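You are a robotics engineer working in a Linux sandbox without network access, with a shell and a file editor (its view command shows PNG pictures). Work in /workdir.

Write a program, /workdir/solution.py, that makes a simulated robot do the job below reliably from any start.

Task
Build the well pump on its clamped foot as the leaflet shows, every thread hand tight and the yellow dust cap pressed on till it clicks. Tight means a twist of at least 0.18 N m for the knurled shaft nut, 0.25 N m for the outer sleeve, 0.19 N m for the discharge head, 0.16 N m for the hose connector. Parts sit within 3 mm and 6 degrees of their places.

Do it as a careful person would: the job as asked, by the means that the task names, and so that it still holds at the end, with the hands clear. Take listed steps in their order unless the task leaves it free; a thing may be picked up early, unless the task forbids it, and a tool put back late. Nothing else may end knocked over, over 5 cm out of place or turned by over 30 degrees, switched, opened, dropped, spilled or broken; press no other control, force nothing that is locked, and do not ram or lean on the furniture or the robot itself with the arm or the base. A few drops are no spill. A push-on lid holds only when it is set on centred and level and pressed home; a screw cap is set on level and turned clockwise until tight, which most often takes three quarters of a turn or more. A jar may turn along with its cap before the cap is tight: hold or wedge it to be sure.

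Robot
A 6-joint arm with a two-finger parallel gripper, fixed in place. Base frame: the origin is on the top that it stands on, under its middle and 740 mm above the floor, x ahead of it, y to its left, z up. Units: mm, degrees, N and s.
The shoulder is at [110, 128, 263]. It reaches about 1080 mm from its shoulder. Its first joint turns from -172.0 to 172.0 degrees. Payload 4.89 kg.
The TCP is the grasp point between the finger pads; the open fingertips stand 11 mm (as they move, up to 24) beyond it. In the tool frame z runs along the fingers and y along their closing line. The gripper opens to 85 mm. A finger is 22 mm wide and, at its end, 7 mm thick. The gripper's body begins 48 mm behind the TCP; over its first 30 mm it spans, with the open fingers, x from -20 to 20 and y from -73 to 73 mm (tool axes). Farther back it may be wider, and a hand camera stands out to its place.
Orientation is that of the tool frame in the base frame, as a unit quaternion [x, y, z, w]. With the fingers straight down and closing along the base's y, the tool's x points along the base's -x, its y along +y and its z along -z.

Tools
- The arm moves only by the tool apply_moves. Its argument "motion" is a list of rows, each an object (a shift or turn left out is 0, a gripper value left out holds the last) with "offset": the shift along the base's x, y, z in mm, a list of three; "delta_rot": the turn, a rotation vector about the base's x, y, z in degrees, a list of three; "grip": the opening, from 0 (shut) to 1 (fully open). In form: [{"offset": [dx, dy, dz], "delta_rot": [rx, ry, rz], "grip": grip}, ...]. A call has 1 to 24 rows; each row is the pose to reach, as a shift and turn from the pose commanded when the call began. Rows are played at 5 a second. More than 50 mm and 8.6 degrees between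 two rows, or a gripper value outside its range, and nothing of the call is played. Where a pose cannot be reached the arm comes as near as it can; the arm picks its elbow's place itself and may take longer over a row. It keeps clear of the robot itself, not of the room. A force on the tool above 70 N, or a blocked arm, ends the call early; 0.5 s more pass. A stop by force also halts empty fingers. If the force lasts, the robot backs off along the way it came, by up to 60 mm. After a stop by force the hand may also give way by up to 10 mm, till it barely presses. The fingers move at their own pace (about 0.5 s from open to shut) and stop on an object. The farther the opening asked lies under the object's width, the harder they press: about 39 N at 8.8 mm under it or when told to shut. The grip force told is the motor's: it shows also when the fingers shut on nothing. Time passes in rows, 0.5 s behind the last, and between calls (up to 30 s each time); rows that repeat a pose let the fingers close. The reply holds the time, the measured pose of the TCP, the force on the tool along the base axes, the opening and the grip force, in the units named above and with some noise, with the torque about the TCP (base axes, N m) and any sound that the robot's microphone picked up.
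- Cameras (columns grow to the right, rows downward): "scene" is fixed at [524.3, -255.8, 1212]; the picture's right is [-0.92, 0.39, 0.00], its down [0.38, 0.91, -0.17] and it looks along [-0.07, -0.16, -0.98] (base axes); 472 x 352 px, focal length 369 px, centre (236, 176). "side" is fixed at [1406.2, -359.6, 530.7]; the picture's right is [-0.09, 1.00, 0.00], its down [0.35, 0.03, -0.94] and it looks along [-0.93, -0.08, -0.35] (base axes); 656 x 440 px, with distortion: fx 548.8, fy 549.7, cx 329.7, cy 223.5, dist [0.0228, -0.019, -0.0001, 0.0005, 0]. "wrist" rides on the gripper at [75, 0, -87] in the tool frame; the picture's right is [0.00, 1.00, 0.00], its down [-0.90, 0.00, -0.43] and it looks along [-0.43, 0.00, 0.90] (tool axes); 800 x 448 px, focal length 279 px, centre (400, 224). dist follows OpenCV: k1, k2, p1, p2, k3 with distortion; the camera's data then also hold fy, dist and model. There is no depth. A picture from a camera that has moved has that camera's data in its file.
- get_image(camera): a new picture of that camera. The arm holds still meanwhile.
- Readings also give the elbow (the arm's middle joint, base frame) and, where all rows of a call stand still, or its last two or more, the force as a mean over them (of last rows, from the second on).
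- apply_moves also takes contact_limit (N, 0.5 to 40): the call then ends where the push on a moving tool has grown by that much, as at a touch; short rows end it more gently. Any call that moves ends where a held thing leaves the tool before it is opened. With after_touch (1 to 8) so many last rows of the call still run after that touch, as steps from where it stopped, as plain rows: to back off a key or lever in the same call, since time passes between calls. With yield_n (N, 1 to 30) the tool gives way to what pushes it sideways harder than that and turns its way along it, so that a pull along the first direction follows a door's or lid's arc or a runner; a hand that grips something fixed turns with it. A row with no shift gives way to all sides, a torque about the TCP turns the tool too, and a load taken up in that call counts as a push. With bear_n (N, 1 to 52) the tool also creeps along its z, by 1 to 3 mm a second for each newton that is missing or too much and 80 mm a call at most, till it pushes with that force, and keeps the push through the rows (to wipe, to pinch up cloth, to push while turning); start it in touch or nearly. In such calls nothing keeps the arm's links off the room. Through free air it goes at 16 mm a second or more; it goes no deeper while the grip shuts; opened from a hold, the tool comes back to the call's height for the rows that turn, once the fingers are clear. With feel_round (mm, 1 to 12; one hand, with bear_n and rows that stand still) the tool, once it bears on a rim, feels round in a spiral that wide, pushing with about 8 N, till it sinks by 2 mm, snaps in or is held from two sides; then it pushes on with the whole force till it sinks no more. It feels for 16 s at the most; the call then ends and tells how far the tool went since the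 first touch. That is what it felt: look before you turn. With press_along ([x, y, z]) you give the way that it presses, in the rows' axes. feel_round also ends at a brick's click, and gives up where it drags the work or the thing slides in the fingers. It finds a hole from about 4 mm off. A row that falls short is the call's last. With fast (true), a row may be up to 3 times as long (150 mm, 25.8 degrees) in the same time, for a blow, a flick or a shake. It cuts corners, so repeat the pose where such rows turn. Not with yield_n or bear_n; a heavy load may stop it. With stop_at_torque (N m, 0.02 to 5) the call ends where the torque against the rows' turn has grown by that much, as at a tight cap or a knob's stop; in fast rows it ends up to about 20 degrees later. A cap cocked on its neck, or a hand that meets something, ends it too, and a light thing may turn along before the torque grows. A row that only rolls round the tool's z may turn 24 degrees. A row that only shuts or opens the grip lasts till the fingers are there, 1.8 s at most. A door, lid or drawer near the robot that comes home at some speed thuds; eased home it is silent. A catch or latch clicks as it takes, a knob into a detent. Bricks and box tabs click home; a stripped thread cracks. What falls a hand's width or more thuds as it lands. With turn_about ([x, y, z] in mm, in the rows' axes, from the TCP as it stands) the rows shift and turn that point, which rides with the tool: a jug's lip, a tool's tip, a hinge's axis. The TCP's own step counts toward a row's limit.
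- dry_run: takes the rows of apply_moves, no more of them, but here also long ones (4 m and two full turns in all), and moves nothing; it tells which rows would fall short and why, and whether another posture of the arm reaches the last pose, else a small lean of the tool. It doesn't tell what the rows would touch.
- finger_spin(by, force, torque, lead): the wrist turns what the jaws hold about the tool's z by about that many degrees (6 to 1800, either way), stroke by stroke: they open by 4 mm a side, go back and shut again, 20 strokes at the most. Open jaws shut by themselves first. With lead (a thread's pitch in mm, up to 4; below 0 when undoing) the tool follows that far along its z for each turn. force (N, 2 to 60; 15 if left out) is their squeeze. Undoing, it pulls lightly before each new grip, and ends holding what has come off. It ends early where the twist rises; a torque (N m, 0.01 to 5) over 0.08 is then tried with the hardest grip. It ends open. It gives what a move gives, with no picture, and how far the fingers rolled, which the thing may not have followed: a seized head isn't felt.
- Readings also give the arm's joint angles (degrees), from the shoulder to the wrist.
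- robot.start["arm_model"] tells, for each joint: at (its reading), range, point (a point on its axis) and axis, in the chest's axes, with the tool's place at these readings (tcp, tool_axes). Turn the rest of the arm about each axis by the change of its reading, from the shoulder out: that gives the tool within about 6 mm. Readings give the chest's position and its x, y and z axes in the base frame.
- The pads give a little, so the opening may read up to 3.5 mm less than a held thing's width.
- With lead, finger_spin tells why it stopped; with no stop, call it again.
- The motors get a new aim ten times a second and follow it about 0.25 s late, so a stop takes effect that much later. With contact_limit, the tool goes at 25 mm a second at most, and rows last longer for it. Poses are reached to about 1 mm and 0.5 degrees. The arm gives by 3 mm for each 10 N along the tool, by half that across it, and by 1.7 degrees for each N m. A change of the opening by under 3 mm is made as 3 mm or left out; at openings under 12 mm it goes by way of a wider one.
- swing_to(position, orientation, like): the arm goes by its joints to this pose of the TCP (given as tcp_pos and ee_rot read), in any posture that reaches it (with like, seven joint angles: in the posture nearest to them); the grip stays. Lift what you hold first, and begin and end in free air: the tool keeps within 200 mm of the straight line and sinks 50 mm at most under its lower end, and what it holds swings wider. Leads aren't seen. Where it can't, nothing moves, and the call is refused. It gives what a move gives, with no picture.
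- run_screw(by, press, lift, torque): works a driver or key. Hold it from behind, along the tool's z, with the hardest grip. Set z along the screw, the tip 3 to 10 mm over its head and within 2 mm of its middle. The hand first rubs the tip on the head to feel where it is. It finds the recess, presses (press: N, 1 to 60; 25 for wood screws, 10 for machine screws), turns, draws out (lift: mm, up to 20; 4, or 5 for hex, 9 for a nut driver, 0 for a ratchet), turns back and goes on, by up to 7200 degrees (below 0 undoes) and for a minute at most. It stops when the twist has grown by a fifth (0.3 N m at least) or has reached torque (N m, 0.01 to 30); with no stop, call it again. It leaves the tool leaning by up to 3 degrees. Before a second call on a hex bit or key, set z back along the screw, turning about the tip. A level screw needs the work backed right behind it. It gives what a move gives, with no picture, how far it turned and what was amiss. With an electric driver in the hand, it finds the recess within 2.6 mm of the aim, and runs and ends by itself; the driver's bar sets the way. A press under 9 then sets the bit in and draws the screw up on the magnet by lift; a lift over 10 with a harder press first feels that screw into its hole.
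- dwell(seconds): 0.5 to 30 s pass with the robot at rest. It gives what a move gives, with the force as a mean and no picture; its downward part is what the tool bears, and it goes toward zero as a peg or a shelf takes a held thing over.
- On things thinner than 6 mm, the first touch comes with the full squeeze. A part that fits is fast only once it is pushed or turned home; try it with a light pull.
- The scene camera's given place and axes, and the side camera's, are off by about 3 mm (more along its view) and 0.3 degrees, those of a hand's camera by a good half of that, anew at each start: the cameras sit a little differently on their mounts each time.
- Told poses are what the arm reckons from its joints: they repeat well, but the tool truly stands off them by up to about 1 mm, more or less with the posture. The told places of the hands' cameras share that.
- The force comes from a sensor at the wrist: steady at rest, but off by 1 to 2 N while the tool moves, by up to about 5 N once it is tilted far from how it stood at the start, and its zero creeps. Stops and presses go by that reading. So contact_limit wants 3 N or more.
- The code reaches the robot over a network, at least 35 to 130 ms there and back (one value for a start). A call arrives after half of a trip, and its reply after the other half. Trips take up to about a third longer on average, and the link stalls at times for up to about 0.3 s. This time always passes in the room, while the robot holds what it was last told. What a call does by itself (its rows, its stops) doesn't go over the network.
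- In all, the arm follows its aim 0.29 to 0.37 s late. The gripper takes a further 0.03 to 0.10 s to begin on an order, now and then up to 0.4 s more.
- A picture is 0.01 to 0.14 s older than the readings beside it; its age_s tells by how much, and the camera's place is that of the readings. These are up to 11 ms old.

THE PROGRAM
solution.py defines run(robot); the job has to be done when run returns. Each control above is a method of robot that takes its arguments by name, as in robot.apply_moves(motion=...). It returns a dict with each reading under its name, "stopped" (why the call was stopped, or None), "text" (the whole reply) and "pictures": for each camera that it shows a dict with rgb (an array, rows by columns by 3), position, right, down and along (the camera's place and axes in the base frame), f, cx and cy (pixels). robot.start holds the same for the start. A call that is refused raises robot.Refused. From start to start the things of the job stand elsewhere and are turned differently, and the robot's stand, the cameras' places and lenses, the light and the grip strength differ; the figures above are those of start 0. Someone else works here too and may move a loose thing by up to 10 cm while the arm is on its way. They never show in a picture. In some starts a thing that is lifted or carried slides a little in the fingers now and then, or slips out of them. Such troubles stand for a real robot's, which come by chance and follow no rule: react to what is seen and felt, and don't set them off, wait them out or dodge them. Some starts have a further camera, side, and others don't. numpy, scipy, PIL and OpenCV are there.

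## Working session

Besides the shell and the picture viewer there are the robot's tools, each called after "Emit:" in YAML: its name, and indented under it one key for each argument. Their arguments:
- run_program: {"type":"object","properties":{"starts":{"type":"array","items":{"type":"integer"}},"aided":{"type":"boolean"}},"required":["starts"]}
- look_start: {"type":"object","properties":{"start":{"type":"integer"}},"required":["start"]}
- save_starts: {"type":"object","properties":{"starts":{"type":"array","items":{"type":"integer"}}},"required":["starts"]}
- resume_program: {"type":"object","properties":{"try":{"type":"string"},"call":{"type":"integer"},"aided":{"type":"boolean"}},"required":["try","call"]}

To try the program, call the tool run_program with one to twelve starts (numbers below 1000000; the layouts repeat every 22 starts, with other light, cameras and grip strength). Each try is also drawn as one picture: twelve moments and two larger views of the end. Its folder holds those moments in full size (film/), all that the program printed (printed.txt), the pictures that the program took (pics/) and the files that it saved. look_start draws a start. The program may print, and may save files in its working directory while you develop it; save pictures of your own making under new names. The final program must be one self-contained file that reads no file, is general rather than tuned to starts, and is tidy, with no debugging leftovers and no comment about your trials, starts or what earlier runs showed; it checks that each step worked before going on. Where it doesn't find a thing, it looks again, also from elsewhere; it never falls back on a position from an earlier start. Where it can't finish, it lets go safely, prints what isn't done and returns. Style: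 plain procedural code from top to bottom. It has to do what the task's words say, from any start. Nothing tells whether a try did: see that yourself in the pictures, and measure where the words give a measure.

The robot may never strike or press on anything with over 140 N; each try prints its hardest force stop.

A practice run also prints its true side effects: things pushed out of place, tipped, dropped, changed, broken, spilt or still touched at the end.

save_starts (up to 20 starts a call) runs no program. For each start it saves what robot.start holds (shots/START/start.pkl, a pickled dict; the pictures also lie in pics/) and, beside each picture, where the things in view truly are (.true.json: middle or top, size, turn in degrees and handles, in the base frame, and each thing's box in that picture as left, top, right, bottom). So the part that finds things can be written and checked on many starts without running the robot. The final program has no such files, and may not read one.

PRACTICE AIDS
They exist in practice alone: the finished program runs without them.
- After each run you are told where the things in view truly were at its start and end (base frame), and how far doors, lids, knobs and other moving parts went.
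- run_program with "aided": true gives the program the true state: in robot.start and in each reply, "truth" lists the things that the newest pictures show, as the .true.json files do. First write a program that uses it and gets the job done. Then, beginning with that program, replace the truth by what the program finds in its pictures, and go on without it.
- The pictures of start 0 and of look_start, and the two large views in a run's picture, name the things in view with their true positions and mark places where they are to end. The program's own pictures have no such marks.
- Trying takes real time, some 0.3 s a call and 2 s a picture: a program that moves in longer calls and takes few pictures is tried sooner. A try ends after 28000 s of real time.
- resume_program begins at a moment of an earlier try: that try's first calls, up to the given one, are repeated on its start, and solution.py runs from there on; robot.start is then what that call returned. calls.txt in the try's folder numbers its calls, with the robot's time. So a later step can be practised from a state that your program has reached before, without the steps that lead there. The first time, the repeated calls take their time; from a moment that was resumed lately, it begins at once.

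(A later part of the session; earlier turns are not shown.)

Emit:
run_program:
  starts: [0,1,8,9,10,11,12,13,14,15,16,17]
  aided: true

```text
start 0: the program ran to its end; ended at 1439 s after 661 calls; force stops 0; side effects: none; picture: runs/032_start0/film.png
truly, at the start (base frame, mm): strainer ring middle [631.0, -478.0, 11.0], turned -64.0 degrees; stage impeller middle [460.0, -353.0, 5.0], turned -10.0 degrees; diffuser bowl middle [414.0, -485.0, 10.0], turned 84.0 degrees; stage impeller middle [421.0, -268.0, 5.0], turned 22.0 degrees; diffuser bowl middle [357.0, -370.0, 10.0], turned 25.0 degrees; stage impeller middle [524.0, -499.0, 5.0], turned -146.0 degrees; diffuser bowl middle [407.0, -654.0, 10.0], turned -60.0 degrees; stage impeller middle [570.0, -586.0, 5.0], turned 144.0 degrees; diffuser bowl middle [529.0, -839.0, 10.0], turned 61.0 degrees; bearing spider middle [644.0, -810.0, 6.0], turned 80.0 degrees; shaft bush middle [719.0, -732.0, 9.0], turned 76.0 degrees; valve poppet middle [232.0, -257.0, 17.0], turned -82.0 degrees; knurled shaft nut middle [115.0, -305.0, 5.0], turned -1.0 degrees; outer sleeve middle [123.0, -504.0, 30.0], turned -168.0 degrees; discharge head middle [16.0, -294.0, 18.0], turned 171.0 degrees; hose connector middle [341.0, -558.0, 16.0], turned -56.0 degrees
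truly, at the end (base frame, mm): strainer ring middle [290.0, -432.0, 33.0], turned -93.0 degrees; stage impeller middle [290.0, -432.0, 62.0], turned -43.0 degrees; diffuser bowl middle [290.0, -431.0, 81.0], turned 70.0 degrees; stage impeller middle [290.0, -432.0, 79.0], turned 15.0 degrees; diffuser bowl middle [290.0, -431.0, 64.0], turned -79.0 degrees; stage impeller middle [290.0, -432.0, 96.0], turned -164.0 degrees; diffuser bowl middle [290.0, -431.0, 98.0], turned -75.0 degrees; stage impeller middle [290.0, -432.0, 113.0], turned 136.0 degrees; diffuser bowl middle [290.0, -431.0, 115.0], turned -74.0 degrees; bearing spider middle [290.0, -431.0, 128.0], turned -162.0 degrees; shaft bush middle [290.0, -431.0, 134.0], turned 179.0 degrees; valve poppet middle [289.0, -432.0, 190.0], turned 55.0 degrees; knurled shaft nut middle [290.0, -431.0, 147.0], turned 58.0 degrees; outer sleeve middle [290.0, -431.0, 106.0], turned -78.0 degrees; discharge head middle [290.0, -431.0, 176.0], turned 133.0 degrees; hose connector middle [290.0, -431.0, 208.0], turned -6.0 degrees
82    0.  ] 300.0 0.0 19.96
  grip [-2.28 -0.53  0.  ] 0.3 0.89 42.8 38.9 y -0.63
   true [ 1.29  0.18 22.5 ] tilt 0 yaw 142.0 off axis 
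   true [ 1.82 -0.08 23.1 ] tilt 0 yaw 128.0 off axis [-0.33  1.7 ]
   {'contact_limit': 8} t 1076.6 part [  0.2  -0.6 163.6] F [-0.1, -1.3, -1.5] g 42.8 38.2 TOUCH 
   spin t 1132.5 [289.5, -432.1, 200.1] F [-0.2, -1.4, 0.5] g 64.4 0.0  ['fingers rolled: 720.0']
   spin t 1171.2 [289.5, -431.4, 199.2] F [0.1, -1.3, 0.6] g 64.4 0.1 the twist at the wrist rose to the torque asked for ['fingers rolled: 340.0']
  twist [0.26 0.35 0.35] 0.32 0.01 42.8
   {'contact_limit': 4} t 1190.3 [289.2, -431.6, 217.5] F [0.2, -1.1, 2.3] g 27.7 0.1 TOUCH 
  top 0.1
== DONE 14 t 1191.5
rim [  1.69   1.33 -16.5 ] 0.3 1.0
PICK valve poppet [ 230.97 -257.93    0.  ] 280.0 0.0 19.95
  grip [-1.92 -0.28  0.  ] -0.06 0.44 12.0 38.7 y 0.19
   true [-0.27  0.44 28.4 ] tilt 2 yaw -82.0 off axis 
   true [ 0.47  0.17 27.8 ] tilt 1 yaw 55.0 off axis [-0.33 -0.3 ]
== DONE 15 t 1220.0
PICK hose connector [ 357.21 -547.78   16.  ] -145.29 -40.0 12.71
PUT [ 524.15 -501.31    0.  ] 24.96
   {'contact_limit': 5} t 1245.4 part [234.9 -70.1   1.7] F [0.3, -2.5, 1.8] g 20.7 38.5 TOUCH 
rim [ -0.7  -1.2 -21.5] -0.34 1.0
PICK hose connector [ 523.45 -502.51    0.  ] 300.0 0.0 19.97
  grip [-1.47 -0.87  0.  ] -0.44 1.0 20.7 39.2 y -0.84
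   true [ 0.71 -0.14 24.1 ] tilt 0 yaw 0.0 off axis 
   true [-0.27 -0.25 24.6 ] tilt 0 yaw -13.0 off axis [ 0.67 -0.3 ]
   {'contact_limit': 6} t 1272.5 part [ -0.3  -0.2 191.4] F [0.1, -0.6, 1.7] g 20.7 38.5 TOUCH 
   spin t 1325.6 [289.8, -431.5, 233.7] F [0.1, -0.8, 1.2] g 31.6 0.1  ['fingers rolled: 720.0']
   spin t 1361.3 [289.8, -431.2, 233.0] F [0.4, -0.9, 1.2] g 31.6 0.0 the twist at the wrist rose to the torque asked for ['fingers rolled: 340.0']
  flats 0.36 2.51
   truth [290.0, -431.0, 208.0] [186.0, 229.0] 0.0 0
  twist [0.18 0.22 0.22 0.22 0.27 0.29 0.3 ] 0.29 0.01 31.9
   {'contact_limit': 4} t 1393.4 [289.4, -432.2, 253.2] F [0.1, -0.6, 2.5] g 12.3 0.1 TOUCH 
  top 0.5
== DONE 16 t 1394.5
rim [ 1.48 -1.15 -8.5 ] 0.14 0.92
PICK dust cap [ 283.54 -322.86    0.  ] 280.0 0.0 19.88
  grip [-1.88 -0.51  0.  ] -0.06 0.58 26.9 39.1 y -0.4
   {'contact_limit': 6} t 1420.0 part [  0.   -0.2 216.1] F [0.2, -0.9, 2.9] g 26.9 39.3 TOUCH 
   {'contact_limit': 4} t 1425.4 [288.6, -431.4, 256.1] F [0.4, -0.5, 1.5] g 0.0 24.3 TOUCH ['heard: snap']
  top 0.9
  pressed 0.2 [-1.   5.2 26.5] 1
== DONE 17 t 1436.9
The pump is built.

start 1: the program ran to its end; ended at 1399 s after 607 calls; force stops 0; side effects: none; picture: runs/032_start1/film.png
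truly, at the start (base frame, mm): strainer ring middle [633.0, -300.0, 11.0], turned -42.0 degrees; stage impeller middle [383.0, -359.0, 5.0], turned -46.0 degrees; diffuser bowl middle [269.0, -315.0, 10.0], turned 38.0 degrees; stage impeller middle [430.0, -481.0, 5.0], turned 144.0 degrees; diffuser bowl middle [401.0, -174.0, 10.0], turned -79.0 degrees; stage impeller middle [561.0, -414.0, 5.0], turned -65.0 degrees; diffuser bowl middle [685.0, -384.0, 10.0], turned 76.0 degrees; stage impeller middle [517.0, -517.0, 5.0], turned 129.0 degrees; diffuser bowl middle [463.0, -311.0, 10.0], turned 47.0 degrees; bearing spider middle [614.0, -520.0, 6.0], turned -30.0 degrees; shaft bush middle [421.0, -569.0, 9.0], turned 170.0 degrees; valve poppet middle [375.0, -23.0, 17.0], turned 122.0 degrees; knurled shaft nut middle [402.0, -420.0, 5.0], turned 122.0 degrees; outer sleeve middle [213.0, -182.0, 30.0], turned -51.0 degrees; discharge head middle [295.0, -76.0, 18.0], turned -104.0 degrees; hose connector middle [183.0, -377.0, 16.0], turned 51.0 degrees
truly, at the end (base frame, mm): strainer ring middle [325.0, -254.0, 33.0], turned -72.0 degrees; stage impeller middle [325.0, -255.0, 62.0], turned -45.0 degrees; diffuser bowl middle [325.0, -254.0, 64.0], turned 97.0 degrees; stage impeller middle [325.0, -255.0, 79.0], turned 132.0 degrees; diffuser bowl middle [325.0, -254.0, 81.0], turned -112.0 degrees; stage impeller middle [325.0, -255.0, 96.0], turned -104.0 degrees; diffuser bowl middle [325.0, -255.0, 115.0], turned 40.0 degrees; stage impeller middle [326.0, -255.0, 113.0], turned 133.0 degrees; diffuser bowl middle [325.0, -254.0, 98.0], turned 28.0 degrees; bearing spider middle [326.0, -254.0, 128.0], turned -53.0 degrees; shaft bush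 middle [325.0, -254.0, 134.0], turned 161.0 degrees; valve poppet middle [325.0, -255.0, 190.0], turned 91.0 degrees; knurled shaft nut middle [325.0, -254.0, 147.0], turned 115.0 degrees; outer sleeve middle [325.0, -254.0, 106.0], turned 50.0 degrees; discharge head middle [325.0, -254.0, 176.0], turned -113.0 degrees; hose connector middle [325.0, -254.0, 208.0], turned -27.0 degrees
 [-0.03 -0.28 29.1 ] tilt 1 yaw 121.0 off axis 
   true [-0.06  0.06 28.9 ] tilt 1 yaw 91.0 off axis [0.   0.38]
   {'contact_limit': 12} t 1172.2 part [  0.4  -0.8 173.7] F [-0.2, -0.9, 0.2] g 12.0 32.3 TOUCH 
== DONE 15 t 1175.0
PICK hose connector [ 167.14 -363.75   16.  ] -40.28 -45.0 10.22
PUT [ 491.07 -436.05    0.  ] 22.05
   {'contact_limit': 5} t 1193.9 part [ 164.8 -182.1    1.1] F [-0.9, 1.2, -0.3] g 20.8 32.1 TOUCH 
rim [ -0.06   0.57 -21.5 ] -0.41 0.96
PICK hose connector [ 491.   -435.48    0.  ] 300.0 0.0 19.95
  grip [-0.9   0.15  0.  ] -0.47 1.0 20.8 31.3 y 0.47
   true [-0.53  0.02 23.2 ] tilt 0 yaw -30.0 off axis 
   true [-0.56  0.21 23.6 ] tilt 0 yaw -30.0 off axis [ 0.   -0.62]
   {'contact_limit': 6} t 1220.4 part [ -0.6   0.1 191.5] F [0.1, 0.6, 0.5] g 20.8 31.8 TOUCH 
   spin t 1273.0 [325.5, -254.6, 232.8] F [0.0, -0.1, -0.7] g 32.0 0.0  ['fingers rolled: 720.0']
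   spin t 1308.0 [325.7, -254.5, 231.4] F [-0.1, -0.1, -0.2] g 32.0 0.1 the twist at the wrist rose to the torque asked for ['fingers rolled: 340.0']
  flats -24.2 2.52
   truth [325.0, -254.0, 208.0] [186.0, 229.0] -24.0 0
  twist [0.24 0.29 0.3  0.3 ] 0.29 -0.01 32.0
   {'contact_limit': 4} t 1338.2 [326.2, -254.6, 253.4] F [0.2, 0.6, 0.8] g 12.5 0.1 TOUCH 
  top 0.7
== DONE 16 t 1339.4
rim [ 0.13  0.59 -8.5 ] -0.04 0.79
PICK dust cap [ 496.07 -182.14    0.  ] 320.0 -20.0 16.65
  grip [0.01 0.75 0.  ] -0.72 0.96 26.9 31.9 y 0.73
PUT [ 574.25 -307.67    0.  ] 26.78
   {'contact_limit': 5} t 1360.3 part [247.9 -53.1  -0.1] F [-1.0, -0.3, 2.4] g 26.9 31.5 TOUCH 
rim [-0.67  0.15 -8.5 ] 0.05 0.89
PICK dust cap [ 573.58 -307.52    0.  ] 320.0 0.0 19.9
  grip [-0.3   0.51  0.  ] -0.85 0.94 26.9 31.4 y 0.6
   {'contact_limit': 6} t 1384.4 part [  0.3  -0.1 226.5] F [-0.7, 0.3, -0.2] g 26.9 31.9 TOUCH 
   {'bear_n': 8, 'feel_round': 2.5, 'press_along': [0, 0, -1]} t 1387.3 part [  0.3  -0.3 215.9] F [-0.1, 0.4, 1.5] g 26.9 31.9 it sank and bears again, or is held from two sides ['the tool went since the first touch: [-0.2, 0.3, -10.5]']
   felt round t 1387.3 part [  0.3  -0.3 215.9] F [-0.1, 0.4, 1.5] g 26.9 31.9 it sank and bears again, or is held from two sides ['the tool went since the first touch: [-0.2, 0.3, -10.5]']
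   {'contact_limit': 4} t 1392.9 [326.5, -254.7, 257.2] F [-0.1, 0.0, 1.8] g 0.0 22.3 TOUCH 
  top 2.0
    t 1395.8 [326.3, -254.2, 255.7] F [-3.3, 5.0, 16.2] g 0.0 21.9  ['heard: snap']
  pressed 0.5 [-3.3  5.  16.2] 1
== DONE 17 t 1397.0
The pump is built.

start 8: the program ran to its end; ended at 1338 s after 580 calls; force stops 0; side effects: none; picture: runs/032_start8/film.png
truly, at the start (base frame, mm): strainer ring middle [413.0, -353.0, 11.0], turned -44.0 degrees; stage impeller middle [338.0, -105.0, 5.0], turned -32.0 degrees; diffuser bowl middle [511.0, -216.0, 10.0], turned -21.0 degrees; stage impeller middle [646.0, -558.0, 5.0], turned 103.0 degrees; diffuser bowl middle [755.0, -578.0, 10.0], turned 87.0 degrees; stage impeller middle [532.0, -118.0, 5.0], turned 72.0 degrees; diffuser bowl middle [675.0, -382.0, 10.0], turned 12.0 degrees; stage impeller middle [735.0, -305.0, 5.0], turned 165.0 degrees; diffuser bowl middle [783.0, -365.0, 10.0], turned -50.0 degrees; bearing spider middle [653.0, -227.0, 6.0], turned 167.0 degrees; shaft bush middle [539.0, -409.0, 9.0], turned -125.0 degrees; valve poppet middle [451.0, -74.0, 17.0], turned 125.0 degrees; knurled shaft nut middle [545.0, -38.0, 5.0], turned -113.0 degrees; outer sleeve middle [292.0, 183.0, 30.0], turned 71.0 degrees; discharge head middle [405.0, 9.0, 18.0], turned -143.0 degrees; hose connector middle [303.0, -230.0, 16.0], turned -41.0 degrees
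truly, at the end (base frame, mm): strainer ring middle [432.0, -149.0, 33.0], turned -29.0 degrees; stage impeller middle [432.0, -149.0, 62.0], turned 15.0 degrees; diffuser bowl middle [432.0, -149.0, 64.0], turned -20.0 degrees; stage impeller middle [431.0, -149.0, 113.0], turned 136.0 degrees; diffuser bowl middle [432.0, -149.0, 115.0], turned -4.0 degrees; stage impeller middle [432.0, -149.0, 79.0], turned 75.0 degrees; diffuser bowl middle [431.0, -149.0, 81.0], turned 12.0 degrees; stage impeller middle [432.0, -149.0, 96.0], turned 133.0 degrees; diffuser bowl middle [432.0, -149.0, 98.0], turned -35.0 degrees; bearing spider middle [431.0, -148.0, 128.0], turned 151.0 degrees; shaft bush middle [431.0, -148.0, 134.0], turned -111.0 degrees; valve poppet middle [432.0, -148.0, 190.0], turned 66.0 degrees; knurled shaft nut middle [431.0, -148.0, 147.0], turned -131.0 degrees; outer sleeve middle [431.0, -148.0, 106.0], turned 164.0 degrees; discharge head middle [431.0, -148.0, 176.0], turned -156.0 degrees; hose connector middle [431.0, -148.0, 208.0], turned -8.0 degrees
.3 part [ 134.2 -208.9   -0.3] F [0.6, 0.6, 0.6] g 12.0 32.7 TOUCH 
rim [ -0.34  -0.91 -16.5 ] 0.32 0.99
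PICK valve poppet [ 564.87 -359.34    0.  ] 310.0 0.0 19.95
  grip [-2.41  0.17  0.  ] -0.42 0.54 11.6 32.5 y 0.19
   true [ 0.61  0.32 28.9 ] tilt 1 yaw 50.0 off axis 
   true [ 1.04  0.72 29.2 ] tilt 1 yaw 66.0 off axis [-0.11  0.82]
   {'contact_limit': 12} t 1093.0 part [  0.2   0.1 173.4] F [0.3, 0.4, 1.2] g 11.6 32.8 TOUCH 
== DONE 15 t 1095.6
PICK hose connector [ 317.26 -215.64   16.  ] -131.14 0.0 18.45
PUT [ 565.21 -358.44    0.  ] 26.82
   {'contact_limit': 5} t 1114.5 part [ 118.6 -194.1   15.5] F [-0.3, 1.2, -0.5] g 20.9 32.5 TOUCH 
PICK hose connector [ 548.77 -342.62   16.  ] -46.38 -45.0 19.98
PUT [ 565.21 -358.44    0.  ] 21.09
   {'contact_limit': 5} t 1134.9 part [ 133.7 -210.     1.7] F [-1.3, 0.3, 2.8] g 20.9 32.6 TOUCH 
rim [ -0.89  -0.41 -21.5 ] -0.5 1.0
PICK hose connector [ 564.33 -358.85    0.  ] 310.0 0.0 19.95
  grip [-2.02  0.33  0.  ] -0.56 1.0 20.9 32.3 y 0.21
   true [ 0.53  0.8  23.5 ] tilt 0 yaw -30.0 off axis 
   true [ 1.    1.12 23.69] tilt 1 yaw -14.0 off axis [-0.11  0.82]
   {'contact_limit': 6} t 1160.7 part [  0.2  -0.1 191.3] F [-1.0, 0.2, 1.3] g 20.9 33.0 TOUCH 
   spin t 1212.2 [431.9, -149.3, 234.7] F [-0.3, 0.3, 0.3] g 32.1 0.1  ['fingers rolled: 720.0']
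   spin t 1247.5 [431.5, -148.9, 231.5] F [-0.3, 0.8, 0.7] g 32.1 0.0 the twist at the wrist rose to the torque asked for ['fingers rolled: 340.0']
  flats -3.84 2.32
   truth [431.0, -148.0, 208.0] [186.0, 229.0] -4.0 0
  twist [0.2  0.25 0.25 0.28 0.3  0.31] 0.3 -0.02 32.1
   {'contact_limit': 4} t 1279.0 [431.1, -149.5, 253.4] F [0.1, 1.4, 2.0] g 12.5 0.1 TOUCH 
  top 0.7
== DONE 16 t 1280.1
rim [-5.    0.72 -8.5 ] -0.03 0.9
PICK dust cap [301.91 -47.86   0.  ] 330.0 -10.0 19.71
  grip [-1.23  0.28  0.  ] -0.83 0.9 26.7 33.0 y -0.05
PUT [ 565.21 -358.44    0.  ] 26.84
   {'contact_limit': 5} t 1302.4 part [ 133.9 -209.7   -0. ] F [0.4, 0.6, 1.3] g 26.7 32.7 TOUCH 
rim [-0.05 -0.16 -8.5 ] -0.11 0.89
PICK dust cap [ 565.17 -358.59    0.  ] 310.0 0.0 19.95
  grip [-1.26  0.28  0.  ] -0.86 0.89 26.7 32.8 y 0.05
   {'contact_limit': 6} t 1326.1 part [  0.3  -0.1 216.2] F [0.2, 1.3, 1.0] g 26.7 32.9 TOUCH 
   {'contact_limit': 4} t 1331.4 [431.1, -149.1, 257.5] F [0.8, 0.6, 2.0] g 0.0 22.9 TOUCH 
  top 2.3
    t 1335.0 [430.9, -148.6, 255.6] F [-4.8, 4.7, 23.7] g 0.0 22.4  ['heard: snap']
  pressed 0.4 [-4.8  4.7 23.7] 1
== DONE 17 t 1336.2
The pump is built.

start 9: the program ran to its end; ended at 1316 s after 565 calls; force stops 0; side effects: none; picture: runs/032_start9/film.png
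truly, at the start (base frame, mm): strainer ring middle [393.0, 41.0, 11.0], turned -103.0 degrees; stage impeller middle [566.0, -330.0, 5.0], turned 85.0 degrees; diffuser bowl middle [695.0, -92.0, 10.0], turned -65.0 degrees; stage impeller middle [860.0, -17.0, 5.0], turned 100.0 degrees; diffuser bowl middle [719.0, -295.0, 10.0], turned -48.0 degrees; stage impeller middle [569.0, -114.0, 5.0], turned 111.0 degrees; diffuser bowl middle [546.0, 17.0, 10.0], turned 142.0 degrees; stage impeller middle [694.0, -211.0, 5.0], turned 132.0 degrees; diffuser bowl middle [581.0, -220.0, 10.0], turned -78.0 degrees; bearing spider middle [407.0, -285.0, 6.0], turned -90.0 degrees; shaft bush middle [799.0, -40.0, 9.0], turned -35.0 degrees; valve poppet middle [234.0, -183.0, 17.0], turned -35.0 degrees; knurled shaft nut middle [237.0, -258.0, 5.0], turned 78.0 degrees; outer sleeve middle [235.0, -24.0, 30.0], turned 44.0 degrees; discharge head middle [389.0, -72.0, 18.0], turned 18.0 degrees; hose connector middle [344.0, -232.0, 16.0], turned 76.0 degrees
truly, at the end (base frame, mm): strainer ring middle [460.0, -151.0, 33.0], turned -117.0 degrees; stage impeller middle [460.0, -150.0, 79.0], turned -1.0 degrees; diffuser bowl middle [460.0, -151.0, 98.0], turned -79.0 degrees; stage impeller middle [460.0, -150.0, 113.0], turned 59.0 degrees; diffuser bowl middle [460.0, -151.0, 115.0], turned -64.0 degrees; stage impeller middle [460.0, -150.0, 62.0], turned 121.0 degrees; diffuser bowl middle [461.0, -150.0, 81.0], turned 112.0 degrees; stage impeller middle [460.0, -150.0, 96.0], turned 120.0 degrees; diffuser bowl middle [460.0, -151.0, 64.0], turned -87.0 degrees; bearing spider middle [461.0, -151.0, 128.0], turned -75.0 degrees; shaft bush middle [460.0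, -150.0, 134.0], turned -65.0 degrees; valve poppet middle [460.0, -151.0, 190.0], turned -34.0 degrees; knurled shaft nut middle [460.0, -150.0, 147.0], turned 76.0 degrees; outer sleeve middle [460.0, -150.0, 106.0], turned 133.0 degrees; discharge head middle [460.0, -150.0, 176.0], turned 50.0 degrees; hose connector middle [460.0, -150.0, 208.0], turned 36.0 degrees
[-0.86  0.02  0.  ] -0.03 0.44 12.0 32.6 y -0.35
   true [-1.88  0.57 29.91] tilt 1 yaw -35.0 off axis 
PUT [668.13 -10.7    0.  ] 26.6
   {'contact_limit': 5} t 1073.8 part [208.2 139.3  -0.2] F [-0.2, -0.5, -0.3] g 12.0 32.8 TOUCH 
rim [  0.1    0.46 -16.5 ] 0.28 1.0
PICK valve poppet [668.23 -10.24   0.  ] 350.0 0.0 19.91
  grip [-1.77  0.6   0.  ] -0.13 0.53 12.0 32.8 y -0.01
   true [-0.89 -0.2  28.7 ] tilt 1 yaw -4.0 off axis 
   true [-1.03 -0.01 28.8 ] tilt 1 yaw -34.0 off axis [ 0.82 -0.82]
== DONE 15 t 1101.4
PICK hose connector [ 324.68 -225.24   16.  ] -17.29 -45.0 14.94
PUT [668.13 -10.7    0.  ] 25.87
   {'contact_limit': 5} t 1125.0 part [208.7 139.4   0.8] F [0.8, 0.2, -2.0] g 20.8 32.7 TOUCH 
rim [ -0.28   0.02 -21.5 ] -0.47 1.0
PICK hose connector [667.85 -10.67   0.  ] 350.0 0.0 19.91
  grip [-1.35  0.52  0.  ] -0.56 1.0 20.8 32.8 y 0.63
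   true [ 0.15  0.83 23.8 ] tilt 0 yaw 59.0 off axis 
   true [ 0.07 -0.39 24.3 ] tilt 0 yaw 30.0 off axis [-0.18 -0.82]
   {'contact_limit': 6} t 1152.4 part [  0.3   0.9 191.5] F [0.2, 0.5, 0.0] g 20.8 33.4 TOUCH 
   spin t 1205.2 [460.2, -149.9, 233.6] F [0.0, 0.3, -1.2] g 32.0 0.1  ['fingers rolled: 720.0']
   spin t 1241.2 [460.1, -150.3, 231.5] F [0.3, 0.9, -1.2] g 31.6 0.1 the twist at the wrist rose to the torque asked for ['fingers rolled: 331.0']
  flats -20.27 2.6
   truth [460.0, -150.0, 208.0] [186.0, 229.0] 39.0 0
  twist [0.22 0.25 0.27 0.28 0.31] 0.29 0.01 32.0
   {'contact_limit': 4} t 1271.9 [460.3, -150.2, 253.4] F [-0.1, 0.5, -0.1] g 12.3 0.1 TOUCH 
  top 0.7
== DONE 16 t 1273.1
rim [ 0.12  1.66 -8.5 ] -0.03 0.82
PICK dust cap [ 346.22 -154.99    0.  ] 310.0 0.0 19.93
  grip [-1.13  0.43  0.  ] -0.83 0.58 26.8 32.4 y 0.18
   {'contact_limit': 6} t 1296.4 part [ -0.3  -0.4 226.6] F [0.1, 0.3, -1.6] g 26.8 32.8 TOUCH 
   {'bear_n': 8, 'feel_round': 2.5, 'press_along': [0, 0, -1]} t 1303.2 part [ -0.3   0.6 216.4] F [0.6, 0.1, 0.2] g 26.8 32.9 it sank and bears again, or is held from two sides ['the tool went since the first touch: [-0.1, 0.9, 0.2]']
   felt round t 1303.2 part [ -0.3   0.6 216.4] F [0.6, 0.1, 0.2] g 26.8 32.9 it sank and bears again, or is held from two sides ['the tool went since the first touch: [-0.1, 0.9, 0.2]']
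   {'contact_limit': 4} t 1308.7 [460.4, -150.4, 257.2] F [0.5, 0.3, 0.1] g 0.0 22.7 TOUCH 
  top 2.0
    t 1313.3 [460.7, -150.6, 255.5] F [-5.9, 2.2, 27.4] g 0.0 22.9  ['heard: snap']
  pressed 0.3 [-5.9  2.2 27.4] 1
== DONE 17 t 1314.7
The pump is built.

start 10: the program ran to its end; ended at 1315 s after 569 calls; force stops 0; side effects: none; picture: runs/032_start10/film.png
truly, at the start (base frame, mm): strainer ring middle [300.0, -240.0, 11.0], turned 35.0 degrees; stage impeller middle [691.0, -217.0, 5.0], turned -23.0 degrees; diffuser bowl middle [398.0, -267.0, 10.0], turned -51.0 degrees; stage impeller middle [631.0, -448.0, 5.0], turned 8.0 degrees; diffuser bowl middle [578.0, -297.0, 10.0], turned 64.0 degrees; stage impeller middle [611.0, -45.0, 5.0], turned -116.0 degrees; diffuser bowl middle [752.0, -369.0, 10.0], turned -55.0 degrees; stage impeller middle [633.0, -552.0, 5.0], turned -12.0 degrees; diffuser bowl middle [857.0, -304.0, 10.0], turned -1.0 degrees; bearing spider middle [777.0, -469.0, 6.0], turned 37.0 degrees; shaft bush middle [564.0, -378.0, 9.0], turned -86.0 degrees; valve poppet middle [453.0, -10.0, 17.0], turned -177.0 degrees; knurled shaft nut middle [513.0, -209.0, 5.0], turned 51.0 degrees; outer sleeve middle [282.0, 134.0, 30.0], turned 179.0 degrees; discharge head middle [502.0, 69.0, 18.0], turned 77.0 degrees; hose connector middle [557.0, -175.0, 16.0], turned 150.0 degrees
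truly, at the end (base frame, mm): strainer ring middle [431.0, -149.0, 33.0], turned 65.0 degrees; stage impeller middle [431.0, -149.0, 79.0], turned -44.0 degrees; diffuser bowl middle [432.0, -149.0, 64.0], turned -37.0 degrees; stage impeller middle [432.0, -149.0, 96.0], turned 15.0 degrees; diffuser bowl middle [432.0, -149.0, 81.0], turned 62.0 degrees; stage impeller middle [432.0, -149.0, 62.0], turned -168.0 degrees; diffuser bowl middle [432.0, -148.0, 98.0], turned -59.0 degrees; stage impeller middle [432.0, -149.0, 113.0], turned 16.0 degrees; diffuser bowl middle [432.0, -148.0, 115.0], turned 39.0 degrees; bearing spider middle [432.0, -148.0, 128.0], turned 88.0 degrees; shaft bush middle [432.0, -148.0, 134.0], turned -81.0 degrees; valve poppet middle [432.0, -149.0, 190.0], turned 168.0 degrees; knurled shaft nut middle [431.0, -148.0, 147.0], turned -7.0 degrees; outer sleeve middle [431.0, -148.0, 106.0], turned 167.0 degrees; discharge head middle [431.0, -148.0, 176.0], turned 48.0 degrees; hose connector middle [431.0, -148.0, 208.0], turned -13.0 degrees
43 -0.55]
   {'contact_limit': 8} t 969.1 part [  0.5  -0.  163. ] F [0.4, -0.9, -1.5] g 42.8 36.6 TOUCH 
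   spin t 1024.5 [430.5, -148.4, 200.6] F [-0.2, 0.7, 0.7] g 64.4 0.1  ['fingers rolled: 720.0']
   spin t 1062.1 [431.0, -148.1, 198.5] F [0.1, 0.0, 0.4] g 64.4 0.1 the twist at the wrist rose to the torque asked for ['fingers rolled: 331.0']
  twist [0.26 0.35 0.35] 0.32 -0.0 42.8
   {'contact_limit': 4} t 1082.5 [430.5, -148.0, 217.2] F [-0.9, -0.5, 0.6] g 28.3 0.0 TOUCH 
  top -0.2
== DONE 14 t 1083.6
rim [ -0.81  -0.27 -16.5 ] 0.27 1.0
PICK valve poppet [451.3  -10.05   0.  ] 340.0 0.0 19.96
  grip [-2.57  1.13  0.  ] -0.38 0.51 12.0 36.4 y 0.63
   true [-1.55  0.12 28.61] tilt 1 yaw -177.0 off axis 
   true [-1.61  0.72 28.91] tilt 1 yaw 168.0 off axis [ 1.43 -0.55]
   {'contact_limit': 12} t 1106.1 part [  0.5  -0.1 173. ] F [0.2, -0.5, 0.4] g 12.0 36.5 TOUCH 
== DONE 15 t 1109.0
PICK hose connector [ 545.67 -192.46   16.  ] 59.14 -45.0 18.34
PUT [ 569.98 -358.56    0.  ] 21.07
   {'contact_limit': 5} t 1133.1 part [ 138.9 -211.1    0.9] F [-0.5, -0.3, 2.2] g 20.7 36.7 TOUCH 
rim [ -0.94   0.5  -21.5 ] -0.32 0.94
PICK hose connector [ 569.04 -358.06    0.  ] 310.0 0.0 19.94
  grip [-1.79  0.77  0.  ] -0.46 1.0 20.7 35.9 y 0.85
   true [-1.06  0.26 23.7 ] tilt 0 yaw -30.0 off axis 
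   true [-0.45  0.31 24.4 ] tilt 0 yaw -16.0 off axis [ 0.43 -1.55]
   {'contact_limit': 6} t 1159.7 part [  0.5   0.6 191.1] F [-0.4, 0.2, 1.0] g 20.7 36.1 TOUCH 
   spin t 1211.0 [431.0, -148.2, 231.9] F [0.0, 0.2, 0.0] g 31.5 0.2  ['fingers rolled: 720.0']
   spin t 1238.0 [430.7, -148.0, 231.7] F [0.4, 0.2, 0.1] g 31.9 0.1 the twist at the wrist rose to the torque asked for ['fingers rolled: 340.0']
  flats 0.99 2.43
   truth [431.0, -148.0, 208.0] [186.0, 229.0] 1.0 0
  twist [0.16 0.15 0.16 0.16 0.2  0.22 0.23 0.26 0.26 0.27 0.28 0.29 0.29] 0.29 0.01 31.9
   {'contact_limit': 4} t 1279.3 [430.7, -148.2, 252.8] F [0.1, -0.2, 2.2] g 12.3 0.0 TOUCH 
  top 0.1
== DONE 16 t 1280.5
rim [-3.   -0.54 -8.5 ] 0.08 0.96
PICK dust cap [350.96 -33.7    0.  ] 330.0 0.0 19.9
  grip [-2.15  0.64  0.  ] -0.14 0.46 26.8 36.4 y 0.59
   {'contact_limit': 6} t 1302.0 part [ -0.2   0.1 216. ] F [-0.1, 0.3, 1.6] g 26.8 36.6 TOUCH 
   {'contact_limit': 4} t 1307.6 [431.2, -147.4, 256.6] F [0.2, 0.1, 2.0] g 0.0 26.8 TOUCH 
  top 1.4
    t 1311.4 [431.3, -147.8, 255.1] F [-1.0, 4.5, 23.4] g 0.0 27.3  ['heard: snap']
  pressed -0.1 [-1.   4.5 23.4] 1
== DONE 17 t 1312.7
The pump is built.

start 11: the program ran to its end; ended at 1474 s after 662 calls; force stops 0; side effects: none; picture: runs/032_start11/film.png
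truly, at the start (base frame, mm): strainer ring middle [229.0, -752.0, 11.0], turned -74.0 degrees; stage impeller middle [418.0, -860.0, 5.0], turned -87.0 degrees; diffuser bowl middle [420.0, -936.0, 10.0], turned -63.0 degrees; stage impeller middle [198.0, -357.0, 5.0], turned 100.0 degrees; diffuser bowl middle [156.0, -616.0, 10.0], turned -157.0 degrees; stage impeller middle [382.0, -793.0, 5.0], turned -97.0 degrees; diffuser bowl middle [298.0, -589.0, 10.0], turned -16.0 degrees; stage impeller middle [382.0, -611.0, 5.0], turned 118.0 degrees; diffuser bowl middle [227.0, -903.0, 10.0], turned 40.0 degrees; bearing spider middle [387.0, -502.0, 6.0], turned 45.0 degrees; shaft bush middle [382.0, -731.0, 9.0], turned 58.0 degrees; valve poppet middle [393.0, -84.0, 16.0], turned -3.0 degrees; knurled shaft nut middle [266.0, -321.0, 5.0], turned -98.0 degrees; outer sleeve middle [363.0, -315.0, 29.0], turned -47.0 degrees; discharge head middle [203.0, -172.0, 17.0], turned 107.0 degrees; hose connector middle [424.0, -162.0, 16.0], turned 135.0 degrees
truly, at the end (base frame, mm): strainer ring middle [300.0, -410.0, 33.0], turned -59.0 degrees; stage impeller middle [300.0, -410.0, 113.0], turned 150.0 degrees; diffuser bowl middle [300.0, -410.0, 115.0], turned 87.0 degrees; stage impeller middle [300.0, -410.0, 62.0], turned 92.0 degrees; diffuser bowl middle [300.0, -410.0, 81.0], turned -143.0 degrees; stage impeller middle [300.0, -410.0, 96.0], turned -30.0 degrees; diffuser bowl middle [300.0, -410.0, 64.0], turned -16.0 degrees; stage impeller middle [300.0, -410.0, 79.0], turned 89.0 degrees; diffuser bowl middle [299.0, -410.0, 98.0], turned -50.0 degrees; bearing spider middle [300.0, -410.0, 128.0], turned 44.0 degrees; shaft bush middle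 [300.0, -410.0, 133.0], turned 58.0 degrees; valve poppet middle [299.0, -410.0, 190.0], turned -33.0 degrees; knurled shaft nut middle [300.0, -410.0, 147.0], turned -117.0 degrees; outer sleeve middle [300.0, -410.0, 106.0], turned 117.0 degrees; discharge head middle [300.0, -410.0, 176.0], turned 53.0 degrees; hose connector middle [300.0, -410.0, 207.0], turned -12.0 degrees
.4, -1.0] g 64.0 0.2 the twist at the wrist rose to the torque asked for ['fingers rolled: 331.0']
  twist [0.28 0.33 0.35] 0.32 -0.01 42.8
   {'contact_limit': 4} t 1205.6 [300.8, -409.8, 217.4] F [-0.7, 0.7, 1.1] g 28.0 0.0 TOUCH 
  top 0.0
== DONE 14 t 1206.8
rim [ -0.15   1.7  -16.5 ] 0.38 0.96
PICK valve poppet [394.24 -84.1    0.  ] 320.0 0.0 19.93
  grip [-1.98  0.53  0.  ] -0.04 0.53 12.0 42.9 y 0.91
   true [ 0.44  0.34 30.  ] tilt 0 yaw -3.0 off axis 
   true [ 1.25 -0.   29.7 ] tilt 0 yaw -33.0 off axis [-1.46  0.82]
   {'contact_limit': 12} t 1231.3 part [ -0.   -0.4 173.9] F [-0.1, 0.3, 0.5] g 12.0 43.1 TOUCH 
== DONE 15 t 1234.4
PICK hose connector [ 410.27 -177.97   16.  ] 45.72 -45.0 18.62
PUT [ 430.58 -194.64    0.  ] 24.5
   {'contact_limit': 5} t 1257.4 part [130.2 214.5   1.9] F [1.5, 1.7, -0.5] g 20.9 42.6 TOUCH 
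rim [  1.16  -0.6  -21.5 ] -0.58 1.0
PICK hose connector [ 431.74 -195.24    0.  ] 310.0 0.0 19.91
  grip [-1.59  0.8   0.  ] -0.52 1.0 20.9 42.8 y 1.02
   true [ 1.05  0.42 24.5 ] tilt 0 yaw 16.0 off axis 
   true [ 0.85 -0.05 24.8 ] tilt 0 yaw -15.0 off axis [-1.46  1.82]
   {'contact_limit': 6} t 1284.9 part [  0.3  -0.4 191.5] F [-0.7, 0.8, 1.1] g 20.9 42.7 TOUCH 
   spin t 1336.3 [299.8, -409.5, 233.8] F [-0.7, 0.6, 0.1] g 31.6 0.1  ['fingers rolled: 720.0']
   spin t 1372.2 [300.0, -410.0, 231.5] F [-1.0, 0.5, 0.0] g 31.6 0.0 the twist at the wrist rose to the torque asked for ['fingers rolled: 331.0']
  flats -4.52 2.61
   truth [300.0, -410.0, 208.0] [186.0, 229.0] -5.0 0
  twist [0.19 0.24 0.24 0.23 0.28 0.28 0.3  0.31] 0.3 0.01 32.1
   {'contact_limit': 4} t 1407.0 [300.2, -410.2, 252.9] F [-0.4, 0.3, 1.2] g 12.5 0.2 TOUCH 
  top 0.2
== DONE 16 t 1408.2
rim [ 2.11  3.78 -8.5 ] 0.14 0.99
PICK dust cap [ 461.95 -371.69    0.  ] 170.0 -10.0 16.76
  grip [-1.61 -0.06  0.  ] -0.55 0.57 26.7 42.9 y 0.11
PUT [ 460.37 -198.16    0.  ] 26.78
   {'contact_limit': 5} t 1435.7 part [160.  212.1  -0.3] F [-1.0, 0.1, 0.8] g 26.7 42.4 TOUCH 
rim [ 1.61 -0.47 -8.5 ] 0.15 0.97
PICK dust cap [ 461.98 -198.63    0.  ] 320.0 0.0 19.91
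  grip [-0.92  0.37  0.  ] -0.8 0.76 26.7 42.6 y 0.58
   {'contact_limit': 6} t 1460.8 part [ -0.2  -0.5 214.9] F [-0.6, 0.7, 1.0] g 26.7 42.8 TOUCH 
   {'contact_limit': 4} t 1466.4 [300.1, -409.8, 257.0] F [-0.3, 0.3, 0.7] g 0.0 33.3 TOUCH 
  top 1.8
    t 1471.2 [300.4, -409.5, 255.2] F [-2.5, 7.4, 27.4] g 0.0 33.3  ['heard: snap']
  pressed 0.0 [-2.5  7.4 27.4] 1
== DONE 17 t 1472.5
The pump is built.

start 12: the program ran to its end; ended at 130 s after 86 calls; force stops 0; side effects: none; picture: runs/032_start12/film.png
truly, at the start (base frame, mm): strainer ring middle [120.0, -292.0, 11.0], turned -65.0 degrees; stage impeller middle [30.0, -464.0, 5.0], turned 179.0 degrees; diffuser bowl middle [202.0, -463.0, 10.0], turned -75.0 degrees; stage impeller middle [212.0, -709.0, 5.0], turned -65.0 degrees; diffuser bowl middle [186.0, -784.0, 10.0], turned 177.0 degrees; stage impeller middle [-51.0, -684.0, 5.0], turned -71.0 degrees; diffuser bowl middle [174.0, -577.0, 10.0], turned -83.0 degrees; stage impeller middle [-2.0, -857.0, 5.0], turned -46.0 degrees; diffuser bowl middle [304.0, -694.0, 10.0], turned -83.0 degrees; bearing spider middle [18.0, -737.0, 6.0], turned 173.0 degrees; shaft bush middle [123.0, -710.0, 9.0], turned 97.0 degrees; valve poppet middle [291.0, -207.0, 17.0], turned 134.0 degrees; knurled shaft nut middle [136.0, -486.0, 5.0], turned 158.0 degrees; outer sleeve middle [-69.0, -364.0, 30.0], turned -168.0 degrees; discharge head middle [273.0, -334.0, 18.0], turned -154.0 degrees; hose connector middle [3.0, -541.0, 16.0], turned -167.0 degrees
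truly, at the end (base frame, mm): strainer ring middle [120.0, -292.0, 11.0], turned -65.0 degrees; stage impeller middle [30.0, -464.0, 5.0], turned 179.0 degrees; diffuser bowl middle [202.0, -463.0, 10.0], turned -75.0 degrees; stage impeller middle [212.0, -709.0, 5.0], turned -65.0 degrees; diffuser bowl middle [186.0, -784.0, 10.0], turned 177.0 degrees; stage impeller middle [-51.0, -684.0, 5.0], turned -71.0 degrees; diffuser bowl middle [174.0, -577.0, 10.0], turned -83.0 degrees; stage impeller middle [-2.0, -857.0, 5.0], turned -46.0 degrees; diffuser bowl middle [304.0, -694.0, 10.0], turned -83.0 degrees; bearing spider middle [18.0, -737.0, 6.0], turned 173.0 degrees; shaft bush middle [123.0, -710.0, 9.0], turned 97.0 degrees; valve poppet middle [291.0, -207.0, 17.0], turned 134.0 degrees; knurled shaft nut middle [136.0, -486.0, 5.0], turned 158.0 degrees; outer sleeve middle [-69.0, -364.0, 30.0], turned -168.0 degrees; discharge head middle [273.0, -334.0, 18.0], turned -154.0 degrees; hose connector middle [3.0, -541.0, 16.0], turned -167.0 degrees
leaflet [-127.37 -708.89   83.25] 1.41
foot 0.89 [  98.49 -412.32   85.52]
seal -54.67 [  98.41 -410.46    0.  ] 9.81 0.76
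seal 5.33 [  99.27 -411.2     0.  ] 9.78 0.72
foot 0.71 [  94.62 -436.43   89.48]
seal -55.46 [  94.45 -438.63    0.  ] 10 0.0
seal 4.54 [  93.59 -440.06    0.  ] 9.84 0.24
foot 0.68 [  97.03 -395.53   88.  ]
seal -54.65 [  98.57 -398.61    0.  ] 10.03 0.19
seal 5.35 [  98.63 -390.79    0.  ] 9.24 0.28
foot 0.94 [  98.11 -409.89   87.52]
seal -54.69 [  98.19 -410.5     0.  ] 9.74 0.81
seal 5.31 [  99.16 -411.52    0.  ] 9.77 0.74
foot 0.72 [  95.37 -437.34   90.  ]
seal -55.38 [  98.35 -438.4     0.  ] 10 0.0
seal 4.62 [  93.21 -440.52    0.  ] 9.77 0.21
foot 0.67 [  99.37 -386.38   89.52]
seal -54.18 [  97.09 -380.39    0.  ] 10.26 0.19
seal 5.82 [ 105.33 -388.07    0.  ] 10.38 0.15
Stopped: the pump's foot wasn't found. Not done: strainer ring, stage impeller, diffuser bowl, stage impeller, diffuser bowl, stage impeller, diffuser bowl, stage impeller, diffuser bowl, bearing spider, shaft bush, knurled shaft nut, outer sleeve, discharge head, valve poppet, hose connector, dust cap

start 13: the program ran to its end; ended at 1397 s after 600 calls; force stops 0; side effects: none; picture: runs/032_start13/film.png
truly, at the start (base frame, mm): strainer ring middle [341.0, -721.0, 11.0], turned 124.0 degrees; stage impeller middle [189.0, -683.0, 5.0], turned -89.0 degrees; diffuser bowl middle [462.0, -458.0, 10.0], turned 143.0 degrees; stage impeller middle [379.0, -332.0, 5.0], turned -54.0 degrees; diffuser bowl middle [249.0, -281.0, 10.0], turned 115.0 degrees; stage impeller middle [482.0, -654.0, 5.0], turned 117.0 degrees; diffuser bowl middle [321.0, -817.0, 10.0], turned -72.0 degrees; stage impeller middle [494.0, -807.0, 5.0], turned -112.0 degrees; diffuser bowl middle [244.0, -613.0, 10.0], turned 7.0 degrees; bearing spider middle [376.0, -519.0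, 6.0], turned 119.0 degrees; shaft bush middle [471.0, -528.0, 9.0], turned -44.0 degrees; valve poppet middle [343.0, -87.0, 16.0], turned 151.0 degrees; knurled shaft nut middle [150.0, -354.0, 5.0], turned -39.0 degrees; outer sleeve middle [467.0, -324.0, 29.0], turned 78.0 degrees; discharge head middle [466.0, -212.0, 17.0], turned -55.0 degrees; hose connector middle [231.0, -496.0, 16.0], turned -26.0 degrees
truly, at the end (base frame, mm): strainer ring middle [301.0, -410.0, 33.0], turned 122.0 degrees; stage impeller middle [300.0, -410.0, 96.0], turned -90.0 degrees; diffuser bowl middle [300.0, -411.0, 81.0], turned 125.0 degrees; stage impeller middle [300.0, -410.0, 62.0], turned 29.0 degrees; diffuser bowl middle [300.0, -410.0, 64.0], turned 128.0 degrees; stage impeller middle [300.0, -410.0, 79.0], turned 90.0 degrees; diffuser bowl middle [300.0, -409.0, 115.0], turned -15.0 degrees; stage impeller middle [300.0, -410.0, 113.0], turned -31.0 degrees; diffuser bowl middle [300.0, -410.0, 98.0], turned 19.0 degrees; bearing spider middle [300.0, -409.0, 128.0], turned 85.0 degrees; shaft bush middle [300.0, -409.0, 134.0], turned -64.0 degrees; valve poppet middle [300.0, -410.0, 190.0], turned -121.0 degrees; knurled shaft nut middle [300.0, -410.0, 147.0], turned -73.0 degrees; outer sleeve middle [300.0, -410.0, 106.0], turned 57.0 degrees; discharge head middle [300.0, -410.0, 176.0], turned -82.0 degrees; hose connector middle [300.0, -410.0, 207.0], turned 1.0 degrees
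1100.8 [298.7, -410.6, 217.6] F [0.9, 0.9, 2.0] g 28.1 0.1 TOUCH 
  top 0.2
== DONE 14 t 1101.9
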